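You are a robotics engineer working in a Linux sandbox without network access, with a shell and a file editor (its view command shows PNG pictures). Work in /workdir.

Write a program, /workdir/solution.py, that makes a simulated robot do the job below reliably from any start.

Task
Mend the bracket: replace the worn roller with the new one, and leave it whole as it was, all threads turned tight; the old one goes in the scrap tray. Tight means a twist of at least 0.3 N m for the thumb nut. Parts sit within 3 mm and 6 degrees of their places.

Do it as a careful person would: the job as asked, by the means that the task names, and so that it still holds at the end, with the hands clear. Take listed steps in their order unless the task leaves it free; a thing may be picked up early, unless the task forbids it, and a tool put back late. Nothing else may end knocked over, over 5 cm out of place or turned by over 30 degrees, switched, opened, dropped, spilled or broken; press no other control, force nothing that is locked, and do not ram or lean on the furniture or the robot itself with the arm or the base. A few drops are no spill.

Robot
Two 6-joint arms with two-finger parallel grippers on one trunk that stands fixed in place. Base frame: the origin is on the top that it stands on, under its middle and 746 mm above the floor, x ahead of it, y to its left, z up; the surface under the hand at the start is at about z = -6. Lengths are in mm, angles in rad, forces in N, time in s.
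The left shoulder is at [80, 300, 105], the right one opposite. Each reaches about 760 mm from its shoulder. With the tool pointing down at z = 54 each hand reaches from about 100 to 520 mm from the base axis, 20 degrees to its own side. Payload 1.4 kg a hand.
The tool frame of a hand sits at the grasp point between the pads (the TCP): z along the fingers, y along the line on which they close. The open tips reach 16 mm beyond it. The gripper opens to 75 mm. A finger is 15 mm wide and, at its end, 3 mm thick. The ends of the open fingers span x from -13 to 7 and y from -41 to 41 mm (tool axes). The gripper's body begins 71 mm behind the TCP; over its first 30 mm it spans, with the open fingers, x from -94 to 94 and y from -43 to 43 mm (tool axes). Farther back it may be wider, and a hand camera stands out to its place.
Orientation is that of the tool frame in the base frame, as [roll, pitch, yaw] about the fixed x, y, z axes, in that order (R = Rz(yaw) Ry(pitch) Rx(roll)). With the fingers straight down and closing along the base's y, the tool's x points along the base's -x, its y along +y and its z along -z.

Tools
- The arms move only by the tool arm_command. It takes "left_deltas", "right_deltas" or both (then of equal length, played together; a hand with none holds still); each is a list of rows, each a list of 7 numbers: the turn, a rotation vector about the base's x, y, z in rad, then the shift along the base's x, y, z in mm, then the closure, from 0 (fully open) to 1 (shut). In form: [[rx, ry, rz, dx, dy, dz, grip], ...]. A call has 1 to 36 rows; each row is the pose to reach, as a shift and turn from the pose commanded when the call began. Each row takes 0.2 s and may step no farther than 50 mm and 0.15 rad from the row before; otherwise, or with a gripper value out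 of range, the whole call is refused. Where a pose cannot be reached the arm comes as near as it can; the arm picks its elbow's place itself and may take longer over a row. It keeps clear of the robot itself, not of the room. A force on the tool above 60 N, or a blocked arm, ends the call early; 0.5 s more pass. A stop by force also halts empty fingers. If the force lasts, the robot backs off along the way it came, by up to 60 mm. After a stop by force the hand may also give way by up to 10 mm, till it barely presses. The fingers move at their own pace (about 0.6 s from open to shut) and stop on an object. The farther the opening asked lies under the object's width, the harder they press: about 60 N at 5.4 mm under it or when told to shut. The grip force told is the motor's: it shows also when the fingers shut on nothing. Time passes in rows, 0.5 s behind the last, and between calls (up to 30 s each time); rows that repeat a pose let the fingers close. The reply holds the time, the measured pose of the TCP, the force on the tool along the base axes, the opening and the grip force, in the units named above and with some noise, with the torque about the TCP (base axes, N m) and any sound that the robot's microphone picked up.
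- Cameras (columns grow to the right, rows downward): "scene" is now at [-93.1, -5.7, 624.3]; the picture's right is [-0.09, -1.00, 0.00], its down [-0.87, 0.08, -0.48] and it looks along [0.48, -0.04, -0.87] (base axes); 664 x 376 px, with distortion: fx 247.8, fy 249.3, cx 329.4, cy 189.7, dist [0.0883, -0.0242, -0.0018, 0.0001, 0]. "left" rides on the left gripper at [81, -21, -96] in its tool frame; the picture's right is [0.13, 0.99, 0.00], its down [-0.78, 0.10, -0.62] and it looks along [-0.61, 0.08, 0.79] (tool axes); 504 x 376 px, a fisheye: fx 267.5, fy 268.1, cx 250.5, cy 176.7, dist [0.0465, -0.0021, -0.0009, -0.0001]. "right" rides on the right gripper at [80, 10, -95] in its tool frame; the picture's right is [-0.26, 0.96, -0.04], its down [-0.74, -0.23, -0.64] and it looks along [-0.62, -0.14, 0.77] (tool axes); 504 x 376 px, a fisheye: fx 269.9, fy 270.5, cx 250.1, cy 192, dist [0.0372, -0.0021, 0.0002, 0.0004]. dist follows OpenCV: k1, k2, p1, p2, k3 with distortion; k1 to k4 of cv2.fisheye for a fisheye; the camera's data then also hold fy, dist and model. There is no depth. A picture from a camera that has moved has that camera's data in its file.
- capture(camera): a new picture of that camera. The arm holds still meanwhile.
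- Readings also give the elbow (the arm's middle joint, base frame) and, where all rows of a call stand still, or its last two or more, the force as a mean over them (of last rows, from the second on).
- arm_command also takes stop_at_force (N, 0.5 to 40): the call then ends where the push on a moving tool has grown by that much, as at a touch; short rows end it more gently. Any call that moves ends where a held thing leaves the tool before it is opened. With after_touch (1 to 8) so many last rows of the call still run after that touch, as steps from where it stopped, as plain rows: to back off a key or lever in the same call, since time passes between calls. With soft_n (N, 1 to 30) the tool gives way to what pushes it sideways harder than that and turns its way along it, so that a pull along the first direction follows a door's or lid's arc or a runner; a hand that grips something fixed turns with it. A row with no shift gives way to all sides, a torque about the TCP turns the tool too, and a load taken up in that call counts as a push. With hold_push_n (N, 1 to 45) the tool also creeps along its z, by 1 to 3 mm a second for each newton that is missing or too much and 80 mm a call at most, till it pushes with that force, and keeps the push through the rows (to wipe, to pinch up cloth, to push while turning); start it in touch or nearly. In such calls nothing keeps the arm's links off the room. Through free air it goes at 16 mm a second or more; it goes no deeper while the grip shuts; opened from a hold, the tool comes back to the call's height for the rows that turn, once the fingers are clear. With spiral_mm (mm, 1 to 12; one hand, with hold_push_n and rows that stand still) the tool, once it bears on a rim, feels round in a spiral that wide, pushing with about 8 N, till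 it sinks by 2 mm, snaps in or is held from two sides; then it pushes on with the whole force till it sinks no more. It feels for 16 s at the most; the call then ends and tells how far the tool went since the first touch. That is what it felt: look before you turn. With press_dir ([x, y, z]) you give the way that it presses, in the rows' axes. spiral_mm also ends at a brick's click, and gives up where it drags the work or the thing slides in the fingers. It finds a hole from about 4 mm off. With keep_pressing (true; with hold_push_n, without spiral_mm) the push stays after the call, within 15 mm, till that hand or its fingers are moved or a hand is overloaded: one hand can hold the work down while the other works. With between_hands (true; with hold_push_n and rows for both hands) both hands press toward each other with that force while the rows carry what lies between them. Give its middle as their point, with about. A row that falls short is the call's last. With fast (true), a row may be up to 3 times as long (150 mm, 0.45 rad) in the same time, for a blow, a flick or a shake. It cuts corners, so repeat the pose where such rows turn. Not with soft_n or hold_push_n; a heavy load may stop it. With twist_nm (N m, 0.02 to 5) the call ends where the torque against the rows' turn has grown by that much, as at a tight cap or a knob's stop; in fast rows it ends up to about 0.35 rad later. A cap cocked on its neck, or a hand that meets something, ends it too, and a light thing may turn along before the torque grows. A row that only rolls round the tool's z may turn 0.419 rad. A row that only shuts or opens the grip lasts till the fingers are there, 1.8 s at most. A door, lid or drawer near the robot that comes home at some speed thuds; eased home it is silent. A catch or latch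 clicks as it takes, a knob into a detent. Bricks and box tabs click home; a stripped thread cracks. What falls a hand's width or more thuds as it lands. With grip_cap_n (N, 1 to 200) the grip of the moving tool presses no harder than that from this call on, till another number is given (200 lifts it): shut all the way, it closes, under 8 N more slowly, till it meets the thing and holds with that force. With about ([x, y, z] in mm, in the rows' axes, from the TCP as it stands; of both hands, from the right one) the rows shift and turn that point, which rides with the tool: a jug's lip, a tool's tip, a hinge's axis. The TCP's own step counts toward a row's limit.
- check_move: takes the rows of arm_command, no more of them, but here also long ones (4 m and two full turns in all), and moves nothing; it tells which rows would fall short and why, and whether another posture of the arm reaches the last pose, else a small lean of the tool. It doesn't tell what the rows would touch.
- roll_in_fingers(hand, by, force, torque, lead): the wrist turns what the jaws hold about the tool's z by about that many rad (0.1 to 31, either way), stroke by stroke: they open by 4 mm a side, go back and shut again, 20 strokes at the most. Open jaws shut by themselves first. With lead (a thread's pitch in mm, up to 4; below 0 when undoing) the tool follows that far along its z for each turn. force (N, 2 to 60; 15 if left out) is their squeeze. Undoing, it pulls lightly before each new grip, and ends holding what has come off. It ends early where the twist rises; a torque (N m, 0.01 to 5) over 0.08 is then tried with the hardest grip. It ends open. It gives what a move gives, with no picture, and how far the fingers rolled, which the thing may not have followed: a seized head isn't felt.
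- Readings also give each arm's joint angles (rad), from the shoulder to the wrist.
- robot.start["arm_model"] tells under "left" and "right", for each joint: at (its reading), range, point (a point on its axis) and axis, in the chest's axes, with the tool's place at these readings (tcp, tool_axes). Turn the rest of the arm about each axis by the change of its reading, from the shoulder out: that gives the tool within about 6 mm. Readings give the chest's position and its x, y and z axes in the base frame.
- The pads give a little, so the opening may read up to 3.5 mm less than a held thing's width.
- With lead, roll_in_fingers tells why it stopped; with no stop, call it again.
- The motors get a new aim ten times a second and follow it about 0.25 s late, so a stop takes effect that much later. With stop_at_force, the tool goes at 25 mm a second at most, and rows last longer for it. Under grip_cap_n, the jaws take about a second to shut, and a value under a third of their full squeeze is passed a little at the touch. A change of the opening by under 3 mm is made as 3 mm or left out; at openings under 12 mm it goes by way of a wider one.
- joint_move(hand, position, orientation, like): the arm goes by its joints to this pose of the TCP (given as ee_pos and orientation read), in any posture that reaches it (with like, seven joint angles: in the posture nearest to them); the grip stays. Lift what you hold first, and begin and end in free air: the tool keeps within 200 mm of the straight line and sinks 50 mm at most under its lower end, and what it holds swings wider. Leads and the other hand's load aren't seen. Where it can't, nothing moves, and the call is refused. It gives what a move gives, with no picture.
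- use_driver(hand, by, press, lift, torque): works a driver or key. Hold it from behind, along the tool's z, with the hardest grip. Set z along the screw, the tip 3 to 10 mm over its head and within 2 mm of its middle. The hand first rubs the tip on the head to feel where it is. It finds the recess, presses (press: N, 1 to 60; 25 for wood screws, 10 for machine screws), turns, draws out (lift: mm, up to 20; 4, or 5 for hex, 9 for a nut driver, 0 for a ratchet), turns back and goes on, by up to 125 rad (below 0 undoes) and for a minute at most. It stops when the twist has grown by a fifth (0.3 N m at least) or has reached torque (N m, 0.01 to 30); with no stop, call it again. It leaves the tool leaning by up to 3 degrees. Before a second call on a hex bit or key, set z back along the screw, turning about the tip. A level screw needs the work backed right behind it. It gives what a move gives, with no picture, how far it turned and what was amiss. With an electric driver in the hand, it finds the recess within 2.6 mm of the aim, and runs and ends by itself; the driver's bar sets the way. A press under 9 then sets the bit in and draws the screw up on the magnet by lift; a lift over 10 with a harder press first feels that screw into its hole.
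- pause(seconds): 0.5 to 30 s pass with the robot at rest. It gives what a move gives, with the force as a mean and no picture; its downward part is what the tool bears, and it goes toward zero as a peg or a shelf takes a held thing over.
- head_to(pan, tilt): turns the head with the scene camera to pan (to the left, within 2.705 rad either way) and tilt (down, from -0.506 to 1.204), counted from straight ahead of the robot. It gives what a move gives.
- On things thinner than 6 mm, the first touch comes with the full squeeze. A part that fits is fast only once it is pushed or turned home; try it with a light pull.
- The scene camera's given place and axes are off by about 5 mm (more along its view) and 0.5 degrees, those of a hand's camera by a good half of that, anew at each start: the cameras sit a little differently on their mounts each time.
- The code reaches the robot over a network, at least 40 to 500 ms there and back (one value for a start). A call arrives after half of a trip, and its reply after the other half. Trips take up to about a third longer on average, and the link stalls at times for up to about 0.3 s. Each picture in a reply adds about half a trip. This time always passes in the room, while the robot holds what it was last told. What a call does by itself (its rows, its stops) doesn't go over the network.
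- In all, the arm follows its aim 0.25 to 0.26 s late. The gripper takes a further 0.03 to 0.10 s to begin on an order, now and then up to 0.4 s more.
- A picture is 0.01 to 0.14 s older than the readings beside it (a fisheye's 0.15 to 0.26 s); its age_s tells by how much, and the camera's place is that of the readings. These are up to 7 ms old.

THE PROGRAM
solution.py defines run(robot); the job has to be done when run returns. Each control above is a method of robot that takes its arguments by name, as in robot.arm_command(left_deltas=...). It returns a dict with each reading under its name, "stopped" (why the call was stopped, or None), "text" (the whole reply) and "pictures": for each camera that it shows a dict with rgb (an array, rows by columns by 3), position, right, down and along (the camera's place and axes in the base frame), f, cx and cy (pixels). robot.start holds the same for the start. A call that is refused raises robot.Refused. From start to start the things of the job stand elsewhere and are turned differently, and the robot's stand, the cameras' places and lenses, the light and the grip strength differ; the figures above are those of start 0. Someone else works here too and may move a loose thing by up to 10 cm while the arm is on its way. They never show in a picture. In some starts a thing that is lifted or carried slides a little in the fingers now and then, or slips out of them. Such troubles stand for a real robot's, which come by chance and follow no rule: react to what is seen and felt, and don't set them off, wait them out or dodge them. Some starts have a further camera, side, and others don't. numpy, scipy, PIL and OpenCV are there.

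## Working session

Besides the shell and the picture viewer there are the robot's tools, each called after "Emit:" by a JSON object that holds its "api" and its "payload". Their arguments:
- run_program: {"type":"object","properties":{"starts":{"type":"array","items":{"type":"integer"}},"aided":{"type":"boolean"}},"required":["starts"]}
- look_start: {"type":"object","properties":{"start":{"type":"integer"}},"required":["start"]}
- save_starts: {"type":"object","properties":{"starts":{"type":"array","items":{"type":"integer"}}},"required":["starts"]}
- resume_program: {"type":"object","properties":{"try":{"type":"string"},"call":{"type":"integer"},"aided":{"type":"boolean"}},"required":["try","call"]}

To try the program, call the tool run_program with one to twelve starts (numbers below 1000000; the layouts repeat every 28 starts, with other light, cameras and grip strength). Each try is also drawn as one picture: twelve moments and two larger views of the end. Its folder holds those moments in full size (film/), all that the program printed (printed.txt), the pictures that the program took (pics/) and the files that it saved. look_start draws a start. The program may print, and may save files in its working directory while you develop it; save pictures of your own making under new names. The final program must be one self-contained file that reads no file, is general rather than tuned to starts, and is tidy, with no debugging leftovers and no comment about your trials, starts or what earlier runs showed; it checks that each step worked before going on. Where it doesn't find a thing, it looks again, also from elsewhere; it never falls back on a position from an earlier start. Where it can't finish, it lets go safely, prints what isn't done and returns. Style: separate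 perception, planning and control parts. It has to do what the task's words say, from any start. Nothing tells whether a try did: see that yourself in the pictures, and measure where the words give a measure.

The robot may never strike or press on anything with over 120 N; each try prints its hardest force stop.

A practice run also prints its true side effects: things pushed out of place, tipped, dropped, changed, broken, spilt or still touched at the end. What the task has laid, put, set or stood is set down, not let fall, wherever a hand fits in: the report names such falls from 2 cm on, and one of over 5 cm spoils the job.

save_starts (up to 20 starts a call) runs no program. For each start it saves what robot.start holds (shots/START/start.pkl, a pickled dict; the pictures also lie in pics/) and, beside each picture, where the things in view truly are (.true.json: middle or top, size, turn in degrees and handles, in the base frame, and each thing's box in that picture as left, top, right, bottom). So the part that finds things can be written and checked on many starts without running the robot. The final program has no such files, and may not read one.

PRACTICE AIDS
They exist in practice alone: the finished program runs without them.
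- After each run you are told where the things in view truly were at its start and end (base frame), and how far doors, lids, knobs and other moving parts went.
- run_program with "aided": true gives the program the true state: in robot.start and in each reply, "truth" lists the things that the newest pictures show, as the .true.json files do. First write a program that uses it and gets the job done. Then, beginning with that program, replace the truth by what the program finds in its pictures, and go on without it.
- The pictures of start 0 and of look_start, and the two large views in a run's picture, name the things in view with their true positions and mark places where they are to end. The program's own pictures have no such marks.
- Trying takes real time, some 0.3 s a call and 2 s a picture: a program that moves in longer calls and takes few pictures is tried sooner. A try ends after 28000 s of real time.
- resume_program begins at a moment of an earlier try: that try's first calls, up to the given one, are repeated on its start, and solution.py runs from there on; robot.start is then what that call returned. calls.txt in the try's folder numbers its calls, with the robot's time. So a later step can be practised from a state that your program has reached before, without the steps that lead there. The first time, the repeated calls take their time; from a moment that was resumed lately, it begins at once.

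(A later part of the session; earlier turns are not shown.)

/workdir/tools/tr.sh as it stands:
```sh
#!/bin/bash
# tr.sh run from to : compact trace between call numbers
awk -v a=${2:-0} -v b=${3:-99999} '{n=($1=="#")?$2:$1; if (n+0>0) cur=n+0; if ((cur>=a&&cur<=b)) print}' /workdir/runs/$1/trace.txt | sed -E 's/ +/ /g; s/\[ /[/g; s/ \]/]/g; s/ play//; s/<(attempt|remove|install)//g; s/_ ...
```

```bash
cd /workdir; tools/tr.sh 015_start19 725 900 | grep -v "pick_up\|spot\|regrip\|<go<\|line_up" | cut -c1-170 | awk '/^ T /{k++; if (k%2) next} {print}'
```

```text
 728 [turn_nut<screw_on] r tips [95.9 -0.6 107.5] F [0.3 -0.6 0.6] Tz 0.01 o 26.6 part [95.4 -0.7 96.3]
 731 match [bracket] n=448 q=0.86 [-0.4 -0.2 -0.1 -0.1 0. -0.]
 735 [turn_nut<screw_on] r tips [95.6 -0.4 106.4] F [-0.4 -1.2 0.5] Tz 0.04 o 26.6 part [95. -0.5 95.9]
 738 match [bracket] n=444 q=0.85 [-0.2 -0.2 -0. -0. 0. 0.1]
 # 742 arm_command ['stopped in row 6 (right hand): the torque grew by the amount asked; the commanded pose is now the measured one']
 742 [turn_nut<screw_on] r tips [95.9 0. 106.] F [0.4 -0.2 0.1] Tz -0.06 o 26.6 part [95.9 0. 95.]
 743 [bear_down<screw_on] l tips [-128. 44.1 17.6] F [0.7 -0.8 16.5] Tz 0.01 o 14.2
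 746 match [bracket] n=565 q=0.89 [-0.2 -0.6 0.1 -0. 0. 0.2]
 T 0.886 Tz 0.26 t6 -0.3 lag 0.041 o 27.8 helper [334. 5.8 16.8] [2.5 -1.2 17.2]
 T 0.822 Tz 0.25 t6 -0.35 lag 0.054 o 27.8 helper [334. 5.8 16.8] [1. 0.3 17.2]
 T 0.745 Tz 0.42 t6 -0.41 lag 0.055 o 27.8 helper [334. 5.8 16.8] [2.3 -1.8 17.5]
 T 0.668 Tz 0.44 t6 -0.55 lag 0.058 o 27.8 helper [334. 5.8 16.8] [1.1 -1. 16.7]
 T 0.598 Tz 0.5 t6 -0.6 lag 0.067 o 27.8 helper [334. 5.8 16.8] [1.2 -0.7 16.4]
 T 0.529 Tz 0.6 t6 -0.67 lag 0.077 o 27.8 helper [334. 5.8 16.8] [0.8 -1. 17.2]
 T 0.455 Tz 0.64 t6 -0.71 lag 0.081 o 27.8 helper [334. 5.8 16.8] [1.6 -1.2 16.4]
 T 0.37 Tz 0.55 t6 -0.64 lag 0.076 o 27.6 helper [334. 5.8 16.8] [1.9 -0.6 17.]
 T 0.263 Tz 0.41 t6 -0.46 lag 0.054 o 26.9 helper [334. 5.8 16.8] [0.1 -0.7 16.1]
 T 0.191 Tz 0.42 t6 -0.45 lag 0.062 o 26.4 helper [334. 5.9 16.8] [0.4 -1.3 17.]
 T 0.141 Tz 0.69 t6 -0.71 lag 0.087 o 26.2 helper [334.2 5.9 16.7] [1.7 -0.7 18.6]
 T 0.073 Tz 0.72 t6 -0.72 lag 0.099 o 26.2 helper [334.2 5.9 16.7] [1.3 -0.6 17.5]
 T 0.001 Tz 0.81 t6 -0.85 lag 0.105 o 26.2 helper [334.4 6.3 16.7] [1.7 -0.5 17.2]
 T -0.069 Tz 0.89 t6 -1.01 lag 0.115 o 26.4 helper [334.4 6.3 16.7] [1.1 -0.9 16.3]
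 T -0.147 Tz 0.89 t6 -1.0 lag 0.117 o 26.4 helper [334.8 6.4 16.6] [0.9 -0.6 16.5]
 T -0.217 Tz 0.95 t6 -1.05 lag 0.125 o 26.4 helper [335. 6.6 16.5] [1.8 -0.1 17.9]
 T -0.285 Tz 1.09 t6 -1.27 lag 0.137 o 26.6 helper [335.2 6.8 16.5] [1.6 0.4 17.9]
 T -0.357 Tz 0.99 t6 -1.2 lag 0.145 o 26.9 helper [335.3 7. 16.8] [0.6 -0.9 17.5]
 T -0.433 Tz 1.11 t6 -1.33 lag 0.146 o 26.9 helper [335.6 7.3 16.8] [1.5 -0.4 16.8]
 T -0.51 Tz 1.07 t6 -1.25 lag 0.151 o 27.4 helper [335.7 7.4 16.8] [1.7 -0.6 16.7]
 T -0.598 Tz 0.93 t6 -1.2 lag 0.147 o 27.8 helper [335.7 7.4 16.8] [1.5 -1.5 16.3]
 T -0.69 Tz 0.87 t6 -1.13 lag 0.137 o 28.3 helper [335.8 7.5 16.8] [1.2 -0.2 17.]
 T -0.755 Tz 0.97 t6 -1.25 lag 0.148 o 28.3 helper [335.9 7.4 16.8] [1.8 -1.1 17.6]
 T -0.928 Tz 0.33 t6 -0.52 lag 0.066 o 26.9 helper [335.8 7.5 16.8] [2.2 -1.4 18.]
 T -0.998 Tz 0.44 t6 -0.6 lag 0.078 o 26.4 helper [335.8 7.5 16.8] [0.3 -1.1 16.5]
 799 match [look_at_bracket<_tighten] n=232 q=0.07 [1.2 0.2 0. 0. -0. 0.2]
 799 match [look_at_bracket<_tighten] n=215 q=0.86 [-8.4 -12.8 -0. -0.1 -0. -8.9]
 # 800 arm_command ['stopped in row 9 (right hand): the held thing left the tool; the commanded pose is now the measured one']
While trying to fit the thumb nut: the thumb nut slipped out of the fingers
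 801 [move<travel<go_to_rest] l tips [-133.9 39.3 127.7] F [0.1 -0.2 -0.2] Tz 0.0 o 14.6
 802 [travel<go_to_rest<make_way] l tips [-446.4 0.3 171.1] F [-0.1 -0.4 -0.4] Tz 0.02 o 74.9
 803 [travel<hover<look_at_post] r tips [96.1 -1.2 139.1] F [0.9 -0.4 1.] Tz -0.03 o 74.4
 804 match [bracket] n=611 q=0.12 [0.8 -0.6 -0.1 -0. -0. -0.1]
 804 match [bracket] n=608 q=0.80 [36.1 -11. -0.4 -0.1 -0.1 1.3]
 805 [travel<hover<look_at_post] r tips [94. -1.8 137.1] F [-0.1 0.7 0.7] Tz -0.01 o 74.4
 806 match [bracket] n=609 q=0.84 [2.1 -0.1 -0.3 -0.1 -0.1 -0.3]
 806 match [height_over_seat<look_at_post] n=62 q=0.95 [0.1 0.2 -1.1 -0.1 0.1 -0.]
 807 [travel<go_to_rest<make_way] r tips [154.3 -21.2 180.1] F [-1.2 0.2 -0.3] Tz 0.03 o 74.4
 808 [travel<hover<touch_plate] l tips [-134.5 46.2 151.6] F [1.1 -0.9 0.2] Tz -0.01 o 74.9
 809 match [bracket] n=529 q=0.76 [2.2 -1.2 0.4 0. -0. -0.]
 810 [travel<hover<touch_plate] l tips [-135.5 46.4 150.8] F [-0.2 0.7 -0.2] Tz -0.02 o 74.9
 811 match [bracket] n=534 q=0.77 [0.3 -0.6 -0.3 -0. 0.1 -0.]
 812 [travel<hover<touch_plate] l tips [-135.4 45.9 149.6] F [0.1 0.4 -0.3] Tz -0.03 o 74.9
 813 match [bracket] n=537 q=0.76 [0.1 -0.1 -0. 0. 0. -0.1]
 814 [travel<hover<touch_plate] l tips [-135.7 46. 149.5] F [0.1 0.7 0.3] Tz 0.01 o 74.9
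 815 match [bracket] n=537 q=0.75 [-0.2 -0. -0. 0. 0. -0.]
 816 [move<touch_plate<plate_held] l tips [-135.6 46.9 149.4] F [0.3 0.2 0.2] Tz -0.02 o 14.9
 817 [move<touch_plate<plate_held] l tips [-134.7 48.5 39.5] F [0. 0.4 0.] Tz 0.01 o 14.9
 818 match [look_at_bracket<touch_plate] n=352 q=0.79 [-0.3 1.4 -0. 0.1 0. 0.3]
 819 [move<touch_plate<plate_held] l tips [-134.4 47.6 22.5] F [-1.2 0.7 0.4] Tz -0.02 o 14.9
 820 [settle<touch_plate<plate_held] l tips [-130.4 47.3 23.6] F [-0.5 1.4 -0.1] Tz -0.02 o 14.9
 821 [settle<touch_plate<plate_held] l tips [-127.4 48.3 27.4] F [-0.3 -0.5 0.1] Tz -0.01 o 14.9
 823 [move<touch_plate<plate_held] l tips [-126.2 48.6 21.] F [1.8 -0.9 3.9] Tz -0.02 o 14.9
 824 [bear_down<plate_held<__enter__] l tips [-128.7 46.2 17.2] F [1. -1.7 18.] Tz 0.0 o 14.4
 825 [travel<hover<reach_down_to] r tips [95.9 -0.3 128.] F [-0.2 -0.9 0.5] Tz 0.05 o 43.4
 826 match [bracket] n=651 q=0.85 [-2.3 -0.8 -0.4 -0.1 -0.1 -0.1]
 827 [move<reach_down_to<put_on_post] r tips [96.1 -0.4 126.9] F [0.1 0. 1.] Tz -0.01 o 43.4
 828 [move<reach_down_to<put_on_post] r tips [96.3 -0.4 107.7] F [0.3 0.4 -0.2] Tz -0.01 o 43.4
 829 [settle<reach_down_to<put_on_post] r tips [94.9 -0.4 106.8] F [0.1 -0.2 0.5] Tz 0.0 o 43.4
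 830 [shut<grip<put_on_post] r tips [95.2 -0.1 106.8] F [0.1 0.1 0.3] Tz 0.08 o 27.6
 831 [move<lower_to<slide_down] r tips [95.1 -0.8 107.2] F [-0.7 -0.2 -2.4] Tz 0.07 o 27.6 part [95.2 -0.8 96.4]
 # 832 arm_command ['stopped in row 3 (right hand): the torque grew by the amount asked; the commanded pose is now the measured one']
 832 [turn_nut<screw_on] r tips [95.8 0.3 106.8] F [-0.5 1.4 1.8] Tz 0.01 o 27.6 part [95.9 0.4 96.]
 833 [bear_down<screw_on] l tips [-125.6 44. 17.5] F [1.7 -2.1 17.] Tz -0.01 o 14.4
 836 match [bracket] n=550 q=0.84 [0.4 -0.8 -0.3 -0. -0.1 0.4]
 T 0.823 Tz 0.41 t6 -0.44 lag 0.058 o 28.3 helper [328.6 -31.7 16.2] [0.6 -1.9 17.7]
 T 0.786 Tz 0.78 t6 -0.74 lag 0.094 o 28.3 helper [328.7 -31.6 16.2] [1. -1.1 17.1]
 T 0.703 Tz 0.79 t6 -0.78 lag 0.091 o 28.3 helper [328.7 -31.6 16.2] [1.4 -1.9 17.5]
 T 0.601 Tz 0.71 t6 -0.61 lag 0.074 o 28.3 helper [328.7 -31.6 16.2] [0.7 -2.2 17.8]
 T 0.512 Tz 0.57 t6 -0.47 lag 0.068 o 27.8 helper [328.7 -31.6 16.2] [0.7 -0.9 18.]
 T 0.425 Tz 0.5 t6 -0.46 lag 0.064 o 27.4 helper [328.7 -31.6 16.2] [1.4 -1.1 18.1]
 T 0.341 Tz 0.42 t6 -0.42 lag 0.058 o 26.6 helper [328.7 -31.6 16.2] [0.4 -1.3 17.9]
 T 0.276 Tz 0.58 t6 -0.56 lag 0.071 o 26.2 helper [328.7 -31.6 16.2] [1.4 -1.4 18.4]
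 T 0.227 Tz 0.88 t6 -0.88 lag 0.098 o 26.4 helper [328.8 -31.6 16.2] [1.1 -1.2 17.3]
 T 0.171 Tz 1.01 t6 -0.93 lag 0.114 o 26.4 helper [329.3 -31.3 16.3] [1.4 -1.9 17.2]
 T 0.109 Tz 1.19 t6 -1.07 lag 0.13 o 26.6 helper [329.5 -31.1 16.3] [1.2 -1. 17.8]
 T 0.022 Tz 1.13 t6 -1.07 lag 0.13 o 27.1 helper [329.5 -31.2 16.3] [1.7 -1.5 17.4]
 T -0.067 Tz 1.1 t6 -1.08 lag 0.118 o 27.6 helper [329.5 -31.1 16.3] [1.5 -1.6 17.3]
 T -0.16 Tz 0.89 t6 -0.9 lag 0.109 o 27.8 helper [329.6 -31.2 16.3] [1.4 -1.2 16.9]
 T -0.251 Tz 0.82 t6 -0.84 lag 0.101 o 28.1 helper [329.6 -31.2 16.3] [1.6 -1. 18.4]
 T -0.387 Tz 0.38 t6 -0.48 lag 0.059 o 27.4 helper [329.6 -31.2 16.3] [0.9 -1.2 17.2]
 T -0.457 Tz 0.47 t6 -0.55 lag 0.066 o 26.6 helper [329.7 -31.2 16.3] [1.8 -2.1 17.9]
 T -0.523 Tz 0.53 t6 -0.68 lag 0.081 o 26.4 helper [329.6 -31.2 16.3] [2. -1.5 17.1]
 T -0.589 Tz 0.62 t6 -0.72 lag 0.095 o 25.9 helper [329.7 -31.2 16.3] [2. -0.7 17.6]
 T -0.673 Tz 0.59 t6 -0.74 lag 0.096 o 25.9 helper [329.7 -31.2 16.3] [1.3 -0.6 17.3]
 T -0.737 Tz 0.71 t6 -0.89 lag 0.111 o 25.7 helper [329.7 -31.1 16.3] [1.8 -1.4 18.2]
 # 881 arm_command ['stopped in row 2 (right hand): the held thing left the tool; the commanded pose is now the measured one']
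 882 [travel<go_to_rest<plate_held] r tips [152.3 -19.1 180.1] F [1.2 0.9 0.2] Tz 0.0 o 74.6
 883 [ease_off<plate_held<__exit__] l tips [-124.9 49.3 21.] F [0.7 -0.7 4.] Tz -0.02 o 14.9
 884 [move<travel<go_to_rest] l tips [-123.7 49.3 138.6] F [-1.8 2.6 -2.5] Tz -0.02 o 14.9
 885 [travel<go_to_rest<plate_held] l tips [-485.6 21. 178.1] F [-1.4 -0.4 0.1] Tz 0.02 o 74.6
While trying to fit the thumb nut: the thumb nut slipped out of the fingers
Not done fit the thumb nut
```

```bash
cd /workdir && wc -l src/*.py && cat src/n_job.py
```

```text
  100 src/a_geometry.py
  101 src/b_shapes.py
   45 src/c_parts.py
  265 src/d_photo.py
  156 src/e_calib.py
   82 src/f_overhead.py
  195 src/g_scene.py
  217 src/h_plan.py
  190 src/m_arm.py
  526 src/n_job.py
 1877 total
# ======================================================================================
# Control: handling the parts
# ======================================================================================

class Handler:
    """Finds, picks up, lays down, takes off and fits single parts."""

    def __init__(self, robot):
        calibration = Calibration(robot.start)
        self.arms = [Arm(robot, side, calibration) for side in ("right", "left")]
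        self.worker, self.helper = self.arms
        self.worker.other, self.helper.other = self.helper, self.worker
        self.scene = Scene(robot, calibration, self.arms)
        self.planner = Planner(self.scene)
        self.holding = False

    def go_to_rest(self, arm):
        if norm(arm.goal - self.planner.rest(arm)) > 1:
            arm.travel(self.planner.rest(arm), None if arm.load else FULL_OPENING)

    def make_way(self, arm):
        """Takes the other arm back to its rest, unless it holds the plate."""
        if not self.holding:
            self.go_to_rest(arm.other)

    def look_around(self):
        """Photos from the fixed cameras, then from each hand in turn, near and far."""
        yield from self.scene.fixed_photos()
        for radius, arm in itertools.product((215, 330), (self.worker, self.helper)):
            self.make_way(arm)
            for tool in self.planner.table_views(arm, radius):
                arm.travel(tool, None if arm.load else FULL_OPENING)
                yield self.scene.photo(arm)
            yield from self.scene.fixed_photos()

    def look_at_bracket(self, arm):
        photo = self.scene.look_at_bracket(arm)
        if not photo:
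            raise Trouble("the bracket isn't where it was")
        return photo

    def hover(self, arm, aim, opening=None):
        """Goes to a pose that aim() gives by the bracket's place, till a look confirms that place."""
        for _ in range(4):
            arm.travel(aim(), opening)
            photo = self.look_at_bracket(arm)
            if norm(tips_of(aim()) - tips_of(arm.tool)) < 10:
                break
        return photo

    def look_at_post(self, part):
        """Notes how high a part stands on its post, if it is there."""
        arm, scene = self.worker, self.scene
        self.make_way(arm)
        grasp, part.rise = self.planner.post_grasp(arm, part), part.rise or UNSEATED
        photo = self.hover(arm, lambda: arm.overhead(scene.seat(part) @ grasp), FULL_OPENING)
        rise = scene.height_over_seat(part, photo, part.rise)
        part.rise = None if rise is None else rise * (rise > 1.8)

    def search(self, part):
        """Finds a part whose place isn't known."""
        part.pose = None
        if not any(self.scene.spot(part, photo) for photo in self.look_around()):
            part.decoys.clear()
            raise Trouble(f"the {part.name} can't be found")

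    def grip(self, arm, part, squeeze=None):
        """Shuts the fingers on a part and notes how it sits in them."""
        kind, size, pose = part.kind, self.scene.size, self.scene.pose(part)
        arm.shut(squeeze or kind.squeeze)
        if not -4.5 < arm.opening - kind.width * size < 2.5:
            part.pose = part.rise = None
            arm.open(kind.width + 14)
            raise Trouble(f"the fingers missed the {part.name}")
        tool, point = arm.tool, kind.grip_point * size
        heading = heading_of(tool)
        turn = 0.0 if kind.is_round or np.cos(heading - yaw_of(pose)) > 0 else np.pi
        part.grip = inv(hand_pose(point, turn, np.arcsin(tool[:3, 2] @ along(heading))))
        part.grip[:3, 3] += (apply(inv(tool) @ pose, point) - apply(part.grip, point)) * [1, 0, 1]
        part.grip_doubt = spread(1.0, 0.3, 0.5, 0.005, 0.008, 1e-4 if kind.is_round else 0.006)
        part.holder, part.pose, part.rise, arm.load = arm, None, None, part

    def release(self, part, pose=None, rise=None):
        arm = part.holder
        arm.unload()
        part.pose, part.rise = pose, rise
        arm.open(part.kind.width + 12)

    def pick_up(self, arm, part, leans, onward=None):
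        """Picks up a loose part, following it if it has been moved. False if no such grasp reaches it."""
        scene, kind = self.scene, part.kind
        for _ in range(6):
            if part.pose is None:
                self.search(part)
            self.make_way(arm)
            grasp = self.planner.table_grasp(arm, part, leans, onward)
            if grasp is None:
                return False
            planned = part.pose
            arm.travel(raised(planned @ grasp, 70), FULL_OPENING)
            if not scene.spot(part, scene.photo(arm)):
                part.decoys.append(planned[:3, 3])
                part.pose = None
            elif norm((part.pose - planned)[:3, 3]) < 8:
                planned = part.pose
                arm.move(raised(planned @ grasp, kind.solids[0].profile[-1, 1] - kind.grip_point[2] + 8), 15)
                arm.settle(2.0)
                if scene.spot(part, scene.photo(arm)) and norm((part.pose - planned)[:3, 3]) < 6:
                    arm.move(part.pose @ inv(planned) @ arm.goal, opening=kind.width + 14)
                    arm.move(part.pose @ grasp, 5)
                    arm.settle(1.0)
                    self.grip(arm, part)
                    arm.move(raised(arm.goal, 20), 7)
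                    return True
        raise Trouble(f"the {part.name} isn't where it was seen")

    def set_down(self, part, pose):
        """Lowers a held part till it bears on what is under the pose, lets it go and sees that it stays."""
        arm, scene = part.holder, self.scene
        arm.move(raised(pose, 18) @ inv(part.grip), 18)
        scene.gauge(part, scene.photo(arm))
        arm.move(raised(pose, 7) @ inv(part.grip), 6)
        arm.settle(2.0)
        for depth in (4, 7, 10):
            arm.move(raised(pose, -depth) @ inv(part.grip), 3)
            if scene.pose(part)[2, 3] > pose[2, 3] - depth + 1.5:
                break
        rest = scene.pose(part)
        arm.move(raised(arm.goal, 2))
        self.release(part, flat_pose(*rest[:2, 3], yaw_of(rest), rest[2, 3]))
        arm.move(raised(arm.goal, 45), 12)

    def lay_aside(self, part, taker=None):
        """Sets a held part down on a free place of the table."""
        arm, scene = part.holder, self.scene
        for _ in range(5):
            pose = self.planner.parking(arm, part, taker or arm, None if taker else self.helper)
            arm.travel(arm.overhead(pose @ inv(part.grip)))
            if scene.is_free(part.kind, pose, scene.photo(arm)):
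                self.set_down(part, pose)
                if not scene.spot(part, scene.photo(arm)):
                    part.pose = None
                    raise Trouble(f"the {part.name} didn't stay where it was put")
                return
        raise Trouble(f"there is no free place for the {part.name}")

    def fetch(self, arm, part, onward):
        """Gets a loose part into an arm's fingers, by way of a nearer place on the table if need be."""
        for _ in range(3):
            if part.holder is arm and self.planner.setting(arm, part.kind, inv(part.grip), onward)[1] < 0.15:
                return
            if part.holder:
                self.lay_aside(part, arm)
            if self.pick_up(arm, part, SMALL_LEANS, onward):
                return
            if not any(self.pick_up(hand, part, ALL_LEANS)
                       for hand in sorted(self.arms, key=lambda hand: norm(part.pose[:3, 3] - hand.foot))):
                break
            self.lay_aside(part, arm)
        raise Trouble(f"the {part.name} is out of reach")

    def reach_down_to(self, part, grasp):
        """Puts the worker's open fingers round a part that is on its post."""
        arm, scene = self.worker, self.scene
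        self.hover(arm, lambda: scene.on_bracket(part.post, HOVER) @ grasp, part.kind.width + 14)
        arm.move(scene.on_bracket(part.post, HOVER) @ grasp)
        arm.settle(2.5)
        arm.move(scene.pose(part) @ grasp, 8)
        arm.settle(1.0)

    def height_of(self, part):
        """The height of a held part's underside at its higher hole, in the bracket's nominal size."""
        holes = [(x * self.scene.size, 0, 0) for x in part.kind.holes]
        return apply(self.scene.pose(part), holes)[:, 2].max() / self.scene.size

    def wiggle(self, part, radius):
        """Circles with a held part, and swings a long one, so that it finds its way past an edge."""
        arm, centre = part.holder, part.holder.goal
        swing = 0.0 if part.kind.is_round else 1.4 * radius / np.ptp(part.kind.holes)
        arm.follow([pose_of(along(angle) * radius) @ turned(centre, UP * swing * np.sin(angle / 2), tips_of(centre))
                    for angle in np.arange(16) * np.pi / 4] + [centre])

    def draw_off(self, part):
        """Draws a held part straight up off its post, without lifting the bracket along."""
        arm, size = part.holder, self.scene.size
        for _ in range(16):
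            height = self.height_of(part)
            if height > POST_TOP + 3:
                return
            lag = (arm.goal @ part.grip)[2, 3] - height * size
            arm.move(raised(arm.goal, 15 - lag), 4)
            if self.height_of(part) < height + 4:
                self.wiggle(part, 2.0)
        raise Trouble(f"the {part.name} sticks on its post")

    def take_off(self, part):
        self.make_way(self.worker)
        self.reach_down_to(part, self.planner.post_grasp(self.worker, part))
        self.grip(self.worker, part)
        self.draw_off(part)

    def line_up(self, part):
        """Brings a held part just over its post."""
        arm, scene = part.holder, self.scene
        self.make_way(arm)
        over = scene.on_bracket(part.post, HOVER)
        spin = inv(over) @ self.planner.setting(arm, part.kind, inv(part.grip), over, 1.0)[0]

        def aim(height=HOVER):
            return scene.on_bracket(part.post, height) @ spin @ inv(part.grip)
        if not scene.gauge(part, self.hover(arm, lambda: aim(HOVER + 8))):
            self.lay_aside(part)
            raise Trouble(f"the {part.name} sits askew in the fingers")
        arm.move(aim(), 4)
        scene.gauge(part, self.look_at_bracket(arm))
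        arm.move(aim(POST_TOP + 3), 2)
        arm.settle(0.5, np.ptp(part.kind.holes) / 2)

    def slide_down(self, part, floor):
        """Slides a held part down its post to about the floor, working it past the edges on the way."""
        arm, size = part.holder, self.scene.size

        def lower_to(height, step):
            arm.move(raised(arm.goal, height * size - (arm.goal @ part.grip)[2, 3]), step)
        for edge in (POST_TOP, PIN_TOP if part.kind is IDLER else SHANK_TOP, floor + 4):
            if floor < edge < self.height_of(part) + 2:
                if self.height_of(part) > edge + 8:
                    lower_to(edge + 3, 5)
                lower_to(edge - 5.5, 2)
                for radius in (1.5, 2.5, 3.5, 4.5, None):
                    if self.height_of(part) < edge - 2:
                        break
                    if radius is None:
                        self.draw_off(part)
                        raise Trouble(f"the {part.name} caught on its post")
                    self.wiggle(part, radius)
        lower_to(floor - 3, 2)

    def touch_plate(self, part):
        """Sets the helper's fingertips on the plate. Returns a way to work on the part that stays free."""
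        helper, scene = self.helper, self.scene
        self.make_way(helper)
        back = inv(scene.calibration.bracket)

        def now(tool, height=0.0):
            return raised(scene.calibration.bracket @ back @ tool, height)
        for way, tools, press in self.planner.holds(self.worker, helper, part)[:40:10]:
            self.hover(helper, lambda: now(press, CARRY), FULL_OPENING)
            helper.move(now(press, CARRY), opening=PRESS_OPENING)
            helper.move(now(press, 25), 15)
            scene.look_at_bracket(helper)
            helper.move(now(press, 8), 6)
            helper.settle(2.0)
            if self.worker.may_go(*map(now, tools)):
                helper.move(now(press, -3), 3)
                return way
        raise Trouble("the plate can't be held down")

    def bear_down(self):
        helper = self.helper
        helper.play([helper.aim + helper.lead_for(-UP * force) for force in np.linspace(0, HOLDING_FORCE, 9)])

    @contextlib.contextmanager
    def plate_held(self, part):
        """Has the helper press the plate down while the worker is at a part, and gives the way to work on it."""
        way, helper = self.touch_plate(part), self.helper
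        self.bear_down()
        self.holding = True
        try:
            yield way
        finally:
            self.holding = False
            self.get_clear(self.worker)
            self.go_to_rest(self.worker)
            self.ease_off(helper)
            self.go_to_rest(helper)

    def get_clear(self, arm):
        """Lets go of a held part that is still on its post."""
        part = arm.load
        if part and self.height_of(part) < POST_TOP - 2 and self.scene.is_over_post(part):
            self.release(part, rise=max(UNSEATED, self.height_of(part) - SEATS[NUT]) if part.kind is NUT else UNSEATED)

    def ease_off(self, arm):
        """Takes a push or a pull away by degrees."""
        arm.play(np.linspace(arm.aim, arm.reach(arm.goal), 7)[1:])

    def pull_off_ring(self, ring):
        """Pulls the ring off its tight seat while the helper holds the plate down."""
        arm = self.worker
        with self.plate_held(ring) as grasp:
            self.reach_down_to(ring, grasp)
            self.grip(arm, ring)
            unloaded, height = arm.aim, self.height_of(ring)
            for force in np.arange(3, 32, 2):
                arm.play([unloaded + arm.lead_for(UP * (force - less)) for less in (1, 0)])
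                if self.height_of(ring) > height + 5:
                    break
            arm.goal = raised(arm.goal, (self.height_of(ring) - height) * self.scene.size)
            self.draw_off(ring)

    def press_on_ring(self, ring):
        """Pushes the ring home with the fingertips on its top, astride the post."""
        arm = self.worker
        top = self.scene.on_bracket(ring.post, SEATS[RING] + RING.height)[:3, 3]
        touch = pose_of(top - tips_of(arm.goal)) @ arm.goal
        arm.move(raised(touch, 9))
        arm.open(17.0)
        arm.settle(1.0)
        arm.move(raised(touch, -2), 4)
        unloaded = arm.aim
        for force in np.arange(3, 53, 3):
            if "snap" in arm.sounds:
                break
            arm.play([unloaded + arm.lead_for(-UP * (force - less)) for less in (1.5, 0)])
        self.ease_off(arm)
        arm.move(raised(touch, 9))
        arm.open(RING.width + 12)
        if "snap" not in arm.sounds:
            raise Trouble("the retaining ring doesn't snap on")

    def turn_nut(self, nut, angle, step=0.13, lift=0.0, **options):
        """Turns the worker's hand about a nut's post, following the thread if it holds the nut."""
        arm, axis = self.worker, self.scene.seat(nut)[:3, 3]
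        climb = THREAD_PITCH * self.scene.size / (2 * np.pi) if arm.load else 0.0
        tools = [raised(turned(arm.goal, UP * a, axis), climb * a) for a in np.linspace(0, angle, int(abs(angle) / step) + 2)]
        return arm.follow(tools[1:] + [raised(tools[-1], lift)], **options)

    def regrip_nut(self, nut, rise, heading, lean, squeeze):
        """Lets a nut go, turns the hand back to a heading and grips it anew."""
        arm, scene = self.worker, self.scene
        self.release(nut, rise=rise)
        facing = bearing(scene.seat(nut)[:3, 3] - arm.foot)
        self.turn_nut(nut, wrap(heading - facing) - wrap(heading_of(arm.goal) - facing), 0.28, fast=True)
        self.look_at_bracket(arm)
        arm.move(scene.pose(nut) @ self.planner.grasp_of(NUT, heading - yaw_of(scene.pose(nut)), lean))
        arm.settle(1.5)
        self.grip(arm, nut, squeeze)

    def unscrew(self, nut):
        """Undoes a nut stroke by stroke till it follows a light pull."""
        arm, scene, rise = self.worker, self.scene, nut.rise
        with self.plate_held(nut) as (lean, sweep):
            start = bearing(scene.seat(nut)[:3, 3] - arm.foot) - sweep
            self.reach_down_to(nut, self.planner.grasp_of(NUT, start - yaw_of(scene.seat(nut)), lean))
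            self.grip(arm, nut, 55)
            for stroke in range(int(25 / sweep)):
                height = self.height_of(nut)
                self.turn_nut(nut, 2 * sweep, 0.13 if stroke else 0.06, lift=7.5)
                if self.height_of(nut) > height + 3.3:
                    return self.draw_off(nut)
                arm.move(raised(arm.goal, -7.5))
                rise = min(rise + THREAD_PITCH * scene.size * sweep / np.pi, THREAD_LENGTH)
                self.regrip_nut(nut, rise, start, lean, NUT.squeeze)
            raise Trouble("a thumb nut doesn't come off")

    def screw_on(self, nut, lean, sweep):
        """Runs a held nut down its thread, slowly near the end, and tightens it."""
        arm, scene = self.worker, self.scene
        facing = bearing(scene.seat(nut)[:3, 3] - arm.foot)
        climb = THREAD_PITCH * scene.size / (2 * np.pi)
        rise, drag = min(self.height_of(nut) - SEATS[NUT], THREAD_LENGTH) * scene.size, [0.05]
        for _ in range(int(25 / sweep)):
            angle = -sweep - wrap(heading_of(arm.goal) - facing)
            rise = max(rise + climb * angle, UNSEATED)
            if self.turn_nut(nut, angle, 0.13 if rise > 1.2 else 0.07, twist_nm=0.2):
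                self.bear_down()
                self.regrip_nut(nut, rise, facing + 0.6, lean, 60)
                if self.tighten(nut, np.median(drag)):
                    return
            drag.append(arm.torque[2])
            self.regrip_nut(nut, rise, facing + sweep, lean, NUT.squeeze)
        raise Trouble("a thumb nut doesn't get tight")

    def tighten(self, nut, drag):
        """Twists a held nut till it resists with the wanted torque beyond the wrist's own drag."""
        arm, felt = self.worker, [0.0, 0.0]
        for _ in range(40):
            self.turn_nut(nut, -0.03)
            felt.append(arm.torque[2] - drag)
            if np.mean(felt[-3:]) > NUT_TORQUE:
                return True
        return False


# ======================================================================================
# Control: the job
# ======================================================================================

HOLDING_FORCE = 16.0
NUT_TORQUE = 0.42
ATTEMPTS = 4


class Job(Handler):
    """The steps of the repair. Each can be begun again from whatever state a mishap has left."""

    def get_bearings(self):
        scene = self.scene
        start_photos = list(scene.fixed_photos(scene.robot.start["pictures"]))
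        if not any(map(scene.find_bracket, itertools.chain(start_photos, self.look_around()))):
            raise Trouble("the bracket can't be found")
        self.worker, self.helper = self.planner.worker_and_helper()
        self.make_way(self.worker)
        photos = []
        for tool in self.planner.bracket_views(self.worker):
            self.worker.travel(tool, FULL_OPENING)
            photos += filter(None, [scene.look_at_bracket(self.worker, (0.01, 15, 50))])
        if len(photos) < 3:
            raise Trouble("the hand camera doesn't show the bracket")
        self.post = scene.name_rollers(photos)
        photos += start_photos + list(itertools.islice(self.look_around(), 4 + len(scene.fixed_cameras)))
        for photo in photos:
            scene.chart_table(photo)
        scene.tray = next((tray for tray in map(find_tray, photos[::-1]) if tray is not None), None)
        roller = scene.parts[ROLLER, self.post]
        if not any(scene.spot(roller, photo) for photo in photos[::-1]):
            self.search(roller)

    def track_down(self, part):
        """Finds a part that has got lost: it may be on its post."""
        if self.scene.pose(part) is None:
            self.look_at_post(part)
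        if self.scene.pose(part) is None:
            self.search(part)

    def remove(self, part, taker=None):
        self.track_down(part)
        if part.rise is not None:
            {NUT: self.unscrew, RING: self.pull_off_ring}.get(part.kind, self.take_off)(part)
        elif not part.holder:
            self.fetch(self.worker, part, self.scene.on_bracket(part.post, HOVER))
        self.lay_aside(part, taker)

    def put_on_post(self, part):
        """Gets a part, that is held or already on its post, as far down as it slides."""
        if part.holder:
            self.line_up(part)
        else:
            self.reach_down_to(part, self.planner.post_grasp(self.worker, part))
            self.grip(self.worker, part)
        self.slide_down(part, SEATS[part.kind] + THREAD_LENGTH * (part.kind is NUT))

    def install(self, part):
        self.track_down(part)
        if part.rise is None:
            self.fetch(self.worker, part, self.scene.on_bracket(part.post, HOVER))
            self.worker.sounds = ""
        if part.kind is NUT:
            with self.plate_held(part) as strokes:
                self.put_on_post(part)
                self.screw_on(part, *strokes)
        else:
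            self.put_on_post(part)
            self.release(part, rise=UNSEATED)
        if part.kind is RING:
            self.press_on_ring(part)
        self.look_at_post(part)
        if not part.seated:
            raise Trouble(f"the {part.name} isn't on its seat")

    def locate_tray(self):
        self.scene.tray = next((tray for tray in map(find_tray, self.look_around()) if tray is not None), None)
        if self.scene.tray is None:
            raise Trouble("the scrap tray can't be found")

    def scrap(self, part):
        scene = self.scene
        if scene.tray is None:
            self.locate_tray()
        arm = min(self.arms, key=lambda arm: norm(scene.tray[:3, 3] - arm.foot))
        self.track_down(part)
        if part.rise is not None:
            self.take_off(part)
        self.fetch(arm, part, raised(scene.tray, TRAY_FLOOR))
        for _ in range(3):
            pose = self.planner.setting(arm, part.kind, inv(part.grip), raised(scene.tray, TRAY_FLOOR))[0]
            arm.travel(arm.overhead(pose @ inv(part.grip)))
            if scene.spot_tray(scene.photo(arm)) and norm((scene.tray - pose)[:2, 3]) < 25:
                pose[:2, 3] = scene.tray[:2, 3]
                arm.move(arm.overhead(pose @ inv(part.grip)))
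                return self.set_down(part, pose)
            arm.travel(self.planner.rest(arm))
            self.locate_tray()
        raise Trouble("the scrap tray isn't where it was seen")

    def withdraw(self):
        for arm in self.arms:
            self.go_to_rest(arm)

    def steps(self):
        """What is to be done after a first look: pairs of words and an action."""
        parts = self.scene.parts
        stack = [parts[kind, post] for kind in (NUT, BUSH) for post in (-POST_X, POST_X)]
        stack += [parts[IDLER, 0], parts[BRACE, 0], parts[SPACER, self.post], parts[RING, self.post]]
        steps = [(f"take off the {part.name}", functools.partial(self.remove, part)) for part in stack]
        steps += [("put the worn roller in the scrap tray", functools.partial(self.scrap, parts[WORN_ROLLER, self.post]))]
        steps += [(f"fit the {part.name}", functools.partial(self.install, part))
                  for part in [parts[ROLLER, self.post]] + stack[::-1]]
        return steps + [("take the hands clear", self.withdraw)]

    def attempt(self, words, action):
        for _ in range(ATTEMPTS):
            try:
                action()
                return True
            except (Trouble, self.scene.robot.Refused) as trouble:
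                print(f"While trying to {words}: {trouble}")
        return False

    def give_up(self, undone):
        print("Not done:", "; ".join(undone))
        for arm in self.arms:
            self.attempt("lay down what is held", lambda: arm.load and self.lay_aside(arm.load))
        self.attempt("take the hands clear", self.withdraw)


def run(robot):
    job = Job(robot)
    if not job.attempt("find the things", job.get_bearings):
        return job.give_up(["the whole repair"])
    steps = job.steps()
    for number, (words, action) in enumerate(steps):
        if not job.attempt(words, action):
            return job.give_up([words for words, _ in steps[number:]])
    print("The roller is replaced and both thumb nuts are tight.")
```

```bash
cd /workdir && cat src/m_arm.py
```

```text
# ======================================================================================
# Control: one arm
# ======================================================================================

class Arm:
    """Moves one hand to true poses and keeps track of what its motors were last told."""

    ROW_SHIFT, ROW_TURN, ROWS = 40.0, 0.14, 36
    JOINT_MARGIN = 0.025
    STIFFNESS = np.array([80.0, 80.0, 80.0, 10.0, 10.0, 5.0])  # N m / rad

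    def __init__(self, robot, side, calibration):
        self.robot, self.side, self.calibration = robot, side, calibration
        self.chain = calibration.chains[side]
        self.foot = self.chain.foot
        self.stated_mount = inv(self.chain.rest_tool) @ stated_pose(robot.start["pictures"][side])
        self._read(robot.start)
        self.aim, self.asked_opening = self.angles, self.opening
        self.goal, self.trim = self.tool, np.zeros(6)
        self.load, self.sounds, self.other = None, "", None

    def _read(self, reply):
        def reading(name):
            return reply[f"{self.side}_{name}"]
        pose = pose_of(reading("ee_pos"), Rotation.from_euler("xyz", reading("orientation")).as_rotvec())
        coarse = np.array(reading("joint angles"))[JOINTS]
        fine = self.chain.inverse(pose, coarse)
        self.angles = coarse if fine is None else fine
        self.opening, self.text = reading("opening"), reply["text"]
        self.force, self.torque = np.array(reading("ft_force")), np.array(reading("torque"))

    @property
    def tool(self):
        return self.calibration.tool(self.side, self.angles)

    def picture(self):
        picture = self.robot.capture(camera=self.side)["pictures"][self.side]
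        self.angles = self.chain.inverse(stated_pose(picture) @ inv(self.stated_mount), self.angles)
        return picture

    def reach(self, tool):
        """Joint readings for a true tool pose, leant outward about the fingertips as far as the wrist needs."""
        axis = np.cross(along(bearing(tips_of(tool) - self.foot)), UP)
        lean, angles = 0.0, None
        while lean < 1.3:
            angles = self.calibration.angles_for(self.side, turned(tool, axis * lean, tips_of(tool)), angles)
            excess = 0.3 if angles is None else angles[3] - self.chain.limits[3, 1] + self.JOINT_MARGIN
            if excess < 0.003:
                return angles
            lean += excess / 3
        raise Trouble("a pose is out of the arm's reach")

    def misfit(self, tool):
        """By how much a pose would take a joint too near to its limit."""
        angles = self.calibration.angles_for(self.side, tool)
        return 9.0 if angles is None else max(0.0, 2 * self.JOINT_MARGIN - self.chain.slack(angles))

    def may_go(self, *tools):
        """Whether the robot takes these poses to be clear of itself."""
        rows = self._rows([self.reach(tool) for tool in tools])
        return "every row is in reach" in self.robot.check_move(**rows)["text"]

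    def balls(self, tool=None, opening=None):
        """Centres and radii of balls that cover the hand and the arm, as they are or with the tool at a pose."""
        angles = self.angles if tool is None else self.reach(tool)
        centres, radii = hand_balls(opening or self.opening, self.calibration.mounts[self.side])
        pivots = self.chain.forward(angles)[1]
        links = np.vstack([np.linspace(a, b, 9) for a, b in zip(pivots[:3], pivots[1:])])
        return (np.vstack([apply(self.calibration.tool(self.side, angles), centres), links]),
                np.r_[radii, np.full(len(links), 42.0)])

    def _rows(self, steps):
        origin = self.chain.forward(self.aim)[0]
        closure = float(np.clip(1 - self.asked_opening / FULL_OPENING, 0, 1))
        poses = [self.chain.forward(angles)[0] for angles in steps]
        return {f"{self.side}_deltas": [np.r_[turn_between(origin, pose), (pose - origin)[:3, 3], closure].tolist()
                                        for pose in poses]}

    def play(self, stops, **options):
        """Goes through a list of joint readings, a row or more for each. Tells whether a twist ended it."""
        steps, pace = [self.aim], 2.2 if options.get("fast") else 1
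        for angles in stops:
            for count in itertools.count(1):
                between = np.linspace(steps[-1], angles, count + 1)
                poses = [self.chain.forward(a)[0] for a in between]
                moves = np.array([six_of(inv(a) @ b) for a, b in zip(poses, poses[1:])]).reshape(-1, 2, 3)
                if (norm(moves, axis=2) / pace <= [self.ROW_SHIFT, self.ROW_TURN]).all():
                    break
            steps += list(between[1:])
        for first in range(1, len(steps), self.ROWS):
            batch = steps[first:first + self.ROWS]
            reply = self.robot.arm_command(**self._rows(batch), **options)
            self._read(reply)
            self.other._read(reply)
            if reply["stopped"]:  # a stop leaves both hands commanded to where they are
                self.other.aim = self.other.angles
            self.sounds += "".join(line for line in self.text.splitlines() if line.startswith("heard"))
            self.calibration.arm_moved(self.side)
            cut = reply["stopped"] or "out of reach" * ("out of reach" in self.text)
            self.aim = self.angles if cut else batch[-1]
            if cut:
                self.goal = self.tool
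            if self.load and ("left the tool" in cut or self.opening < self.load.kind.width * self.calibration.size - 7):
                raise Trouble(f"the {self.unload().name} slipped out of the fingers")
            if cut:
                if "twist" in cut or "torque" in cut:
                    return True
                raise Trouble(f"the {self.side} arm was cut short: {cut}")
        return False

    def follow(self, tools, opening=None, **options):
        self.asked_opening = self.asked_opening if opening is None else opening
        stops = [self.reach(pose_of(self.trim[:3]) @ turned(tool, self.trim[3:], tips_of(tool))) for tool in tools]
        self.goal = tools[-1]
        return self.play(stops, **options)

    @staticmethod
    def line(start, end, step):
        shift, turn = tips_of(end) - tips_of(start), turn_between(start, end)
        count = int(max(norm(shift) / step, norm(turn) / 0.12)) + 1
        return [pose_of(shift * share) @ turned(start, turn * share, tips_of(start))
                for share in np.linspace(0, 1, count + 1)[1:]]

    def arc(self, start, end):
        """A way round the arm's foot, drawn in for a wide swing, that keeps the wrist's roll in its range."""
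        def polar(tool):
            tips = tips_of(tool) - self.foot
            swing, heading = bearing(tips), heading_of(tool)
            slant = rotation(-UP * swing) @ turn_between(hand_pose(tips, heading), tool)
            return np.r_[norm(tips[:2]), swing, tips[2], wrap(heading - swing), slant]
        corners = [polar(start), polar(end)]
        if abs(corners[1][1] - corners[0][1]) > 0.45:
            corners[1:1] = [np.r_[min(corner[0], 290), corner[1:]] for corner in corners]
        tools = []
        for first, last in zip(corners, corners[1:]):
            change = last - first
            count = np.ceil(max(norm(change[:3] * [1, max(first[0], last[0]), 1]) / 28,
                                norm([change[1] + change[3], *change[4:]]) / 0.125))
            for radius, swing, height, roll, *slant in np.linspace(first, last, int(count) + 1)[1:]:
                tips = self.foot + along(swing) * radius + UP * height
                tools.append(turned(hand_pose(tips, swing + roll), rotation(UP * swing) @ slant, tips))
        return tools

    def move(self, tool, step=10.0, opening=None):
        """Goes straight to a pose, by about step mm a row."""
        self.follow(self.line(self.goal, tool, step), opening)

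    def overhead(self, tool):
        """The pose straight above this one at which the hand and its load pass over the bracket."""
        lowest = tips_of(tool)[2] if not self.load else min(tips_of(tool)[2], (tool @ self.load.grip)[2, 3])
        return raised(tool, max(0.0, CARRY - lowest))

    def travel(self, tool, opening=None):
        """Goes up, across and down to a pose."""
        up, over = self.overhead(self.goal), self.overhead(tool)
        if opening is not None and (up - self.goal)[2, 3] > 30:
            self.move(up, 20)
        self.trim *= [0, 0, 1, 0, 0, 0]
        self.follow(self.line(self.goal, up, 20) + self.arc(up, over) + self.line(over, tool, 18) + [tool], opening)

    def settle(self, tolerance, lever=0.0):
        """Trims the command till the hand rests at its goal. A lever makes its attitude count as well."""
        goal = self.calibration.tool(self.side, self.reach(self.goal))
        for _ in range(5):
            miss = np.r_[tips_of(goal) - tips_of(self.tool), turn_between(self.tool, goal) * (lever > 0)]
            if norm(miss * [1, 1, 0.6, lever / 3, lever / 3, lever]) < tolerance:
                break
            limit = np.array([8, 8, 20, 0.04, 0.04, 0.04])
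            self.trim = np.clip(self.trim + 0.8 * miss, -limit, limit)
            self.follow([self.goal])

    def lead_for(self, force, torque=(0, 0, 0)):
        """How far the motors' aim must lead the soft joints for the fingertips to exert a force and a torque."""
        tool, pivots, axes = self.chain.forward(self.angles)
        return (axes * (np.cross(tips_of(tool) - pivots, force) / 1000 + torque)).sum(1) / self.STIFFNESS

    def shut(self, squeeze):
        self.asked_opening = 0.0
        self.play([self.aim], grip_cap_n=squeeze)

    def open(self, opening):
        self.asked_opening = opening
        self.play([self.aim])

    def unload(self):
        part, self.load = self.load, None
        part.holder = None
        return part
```

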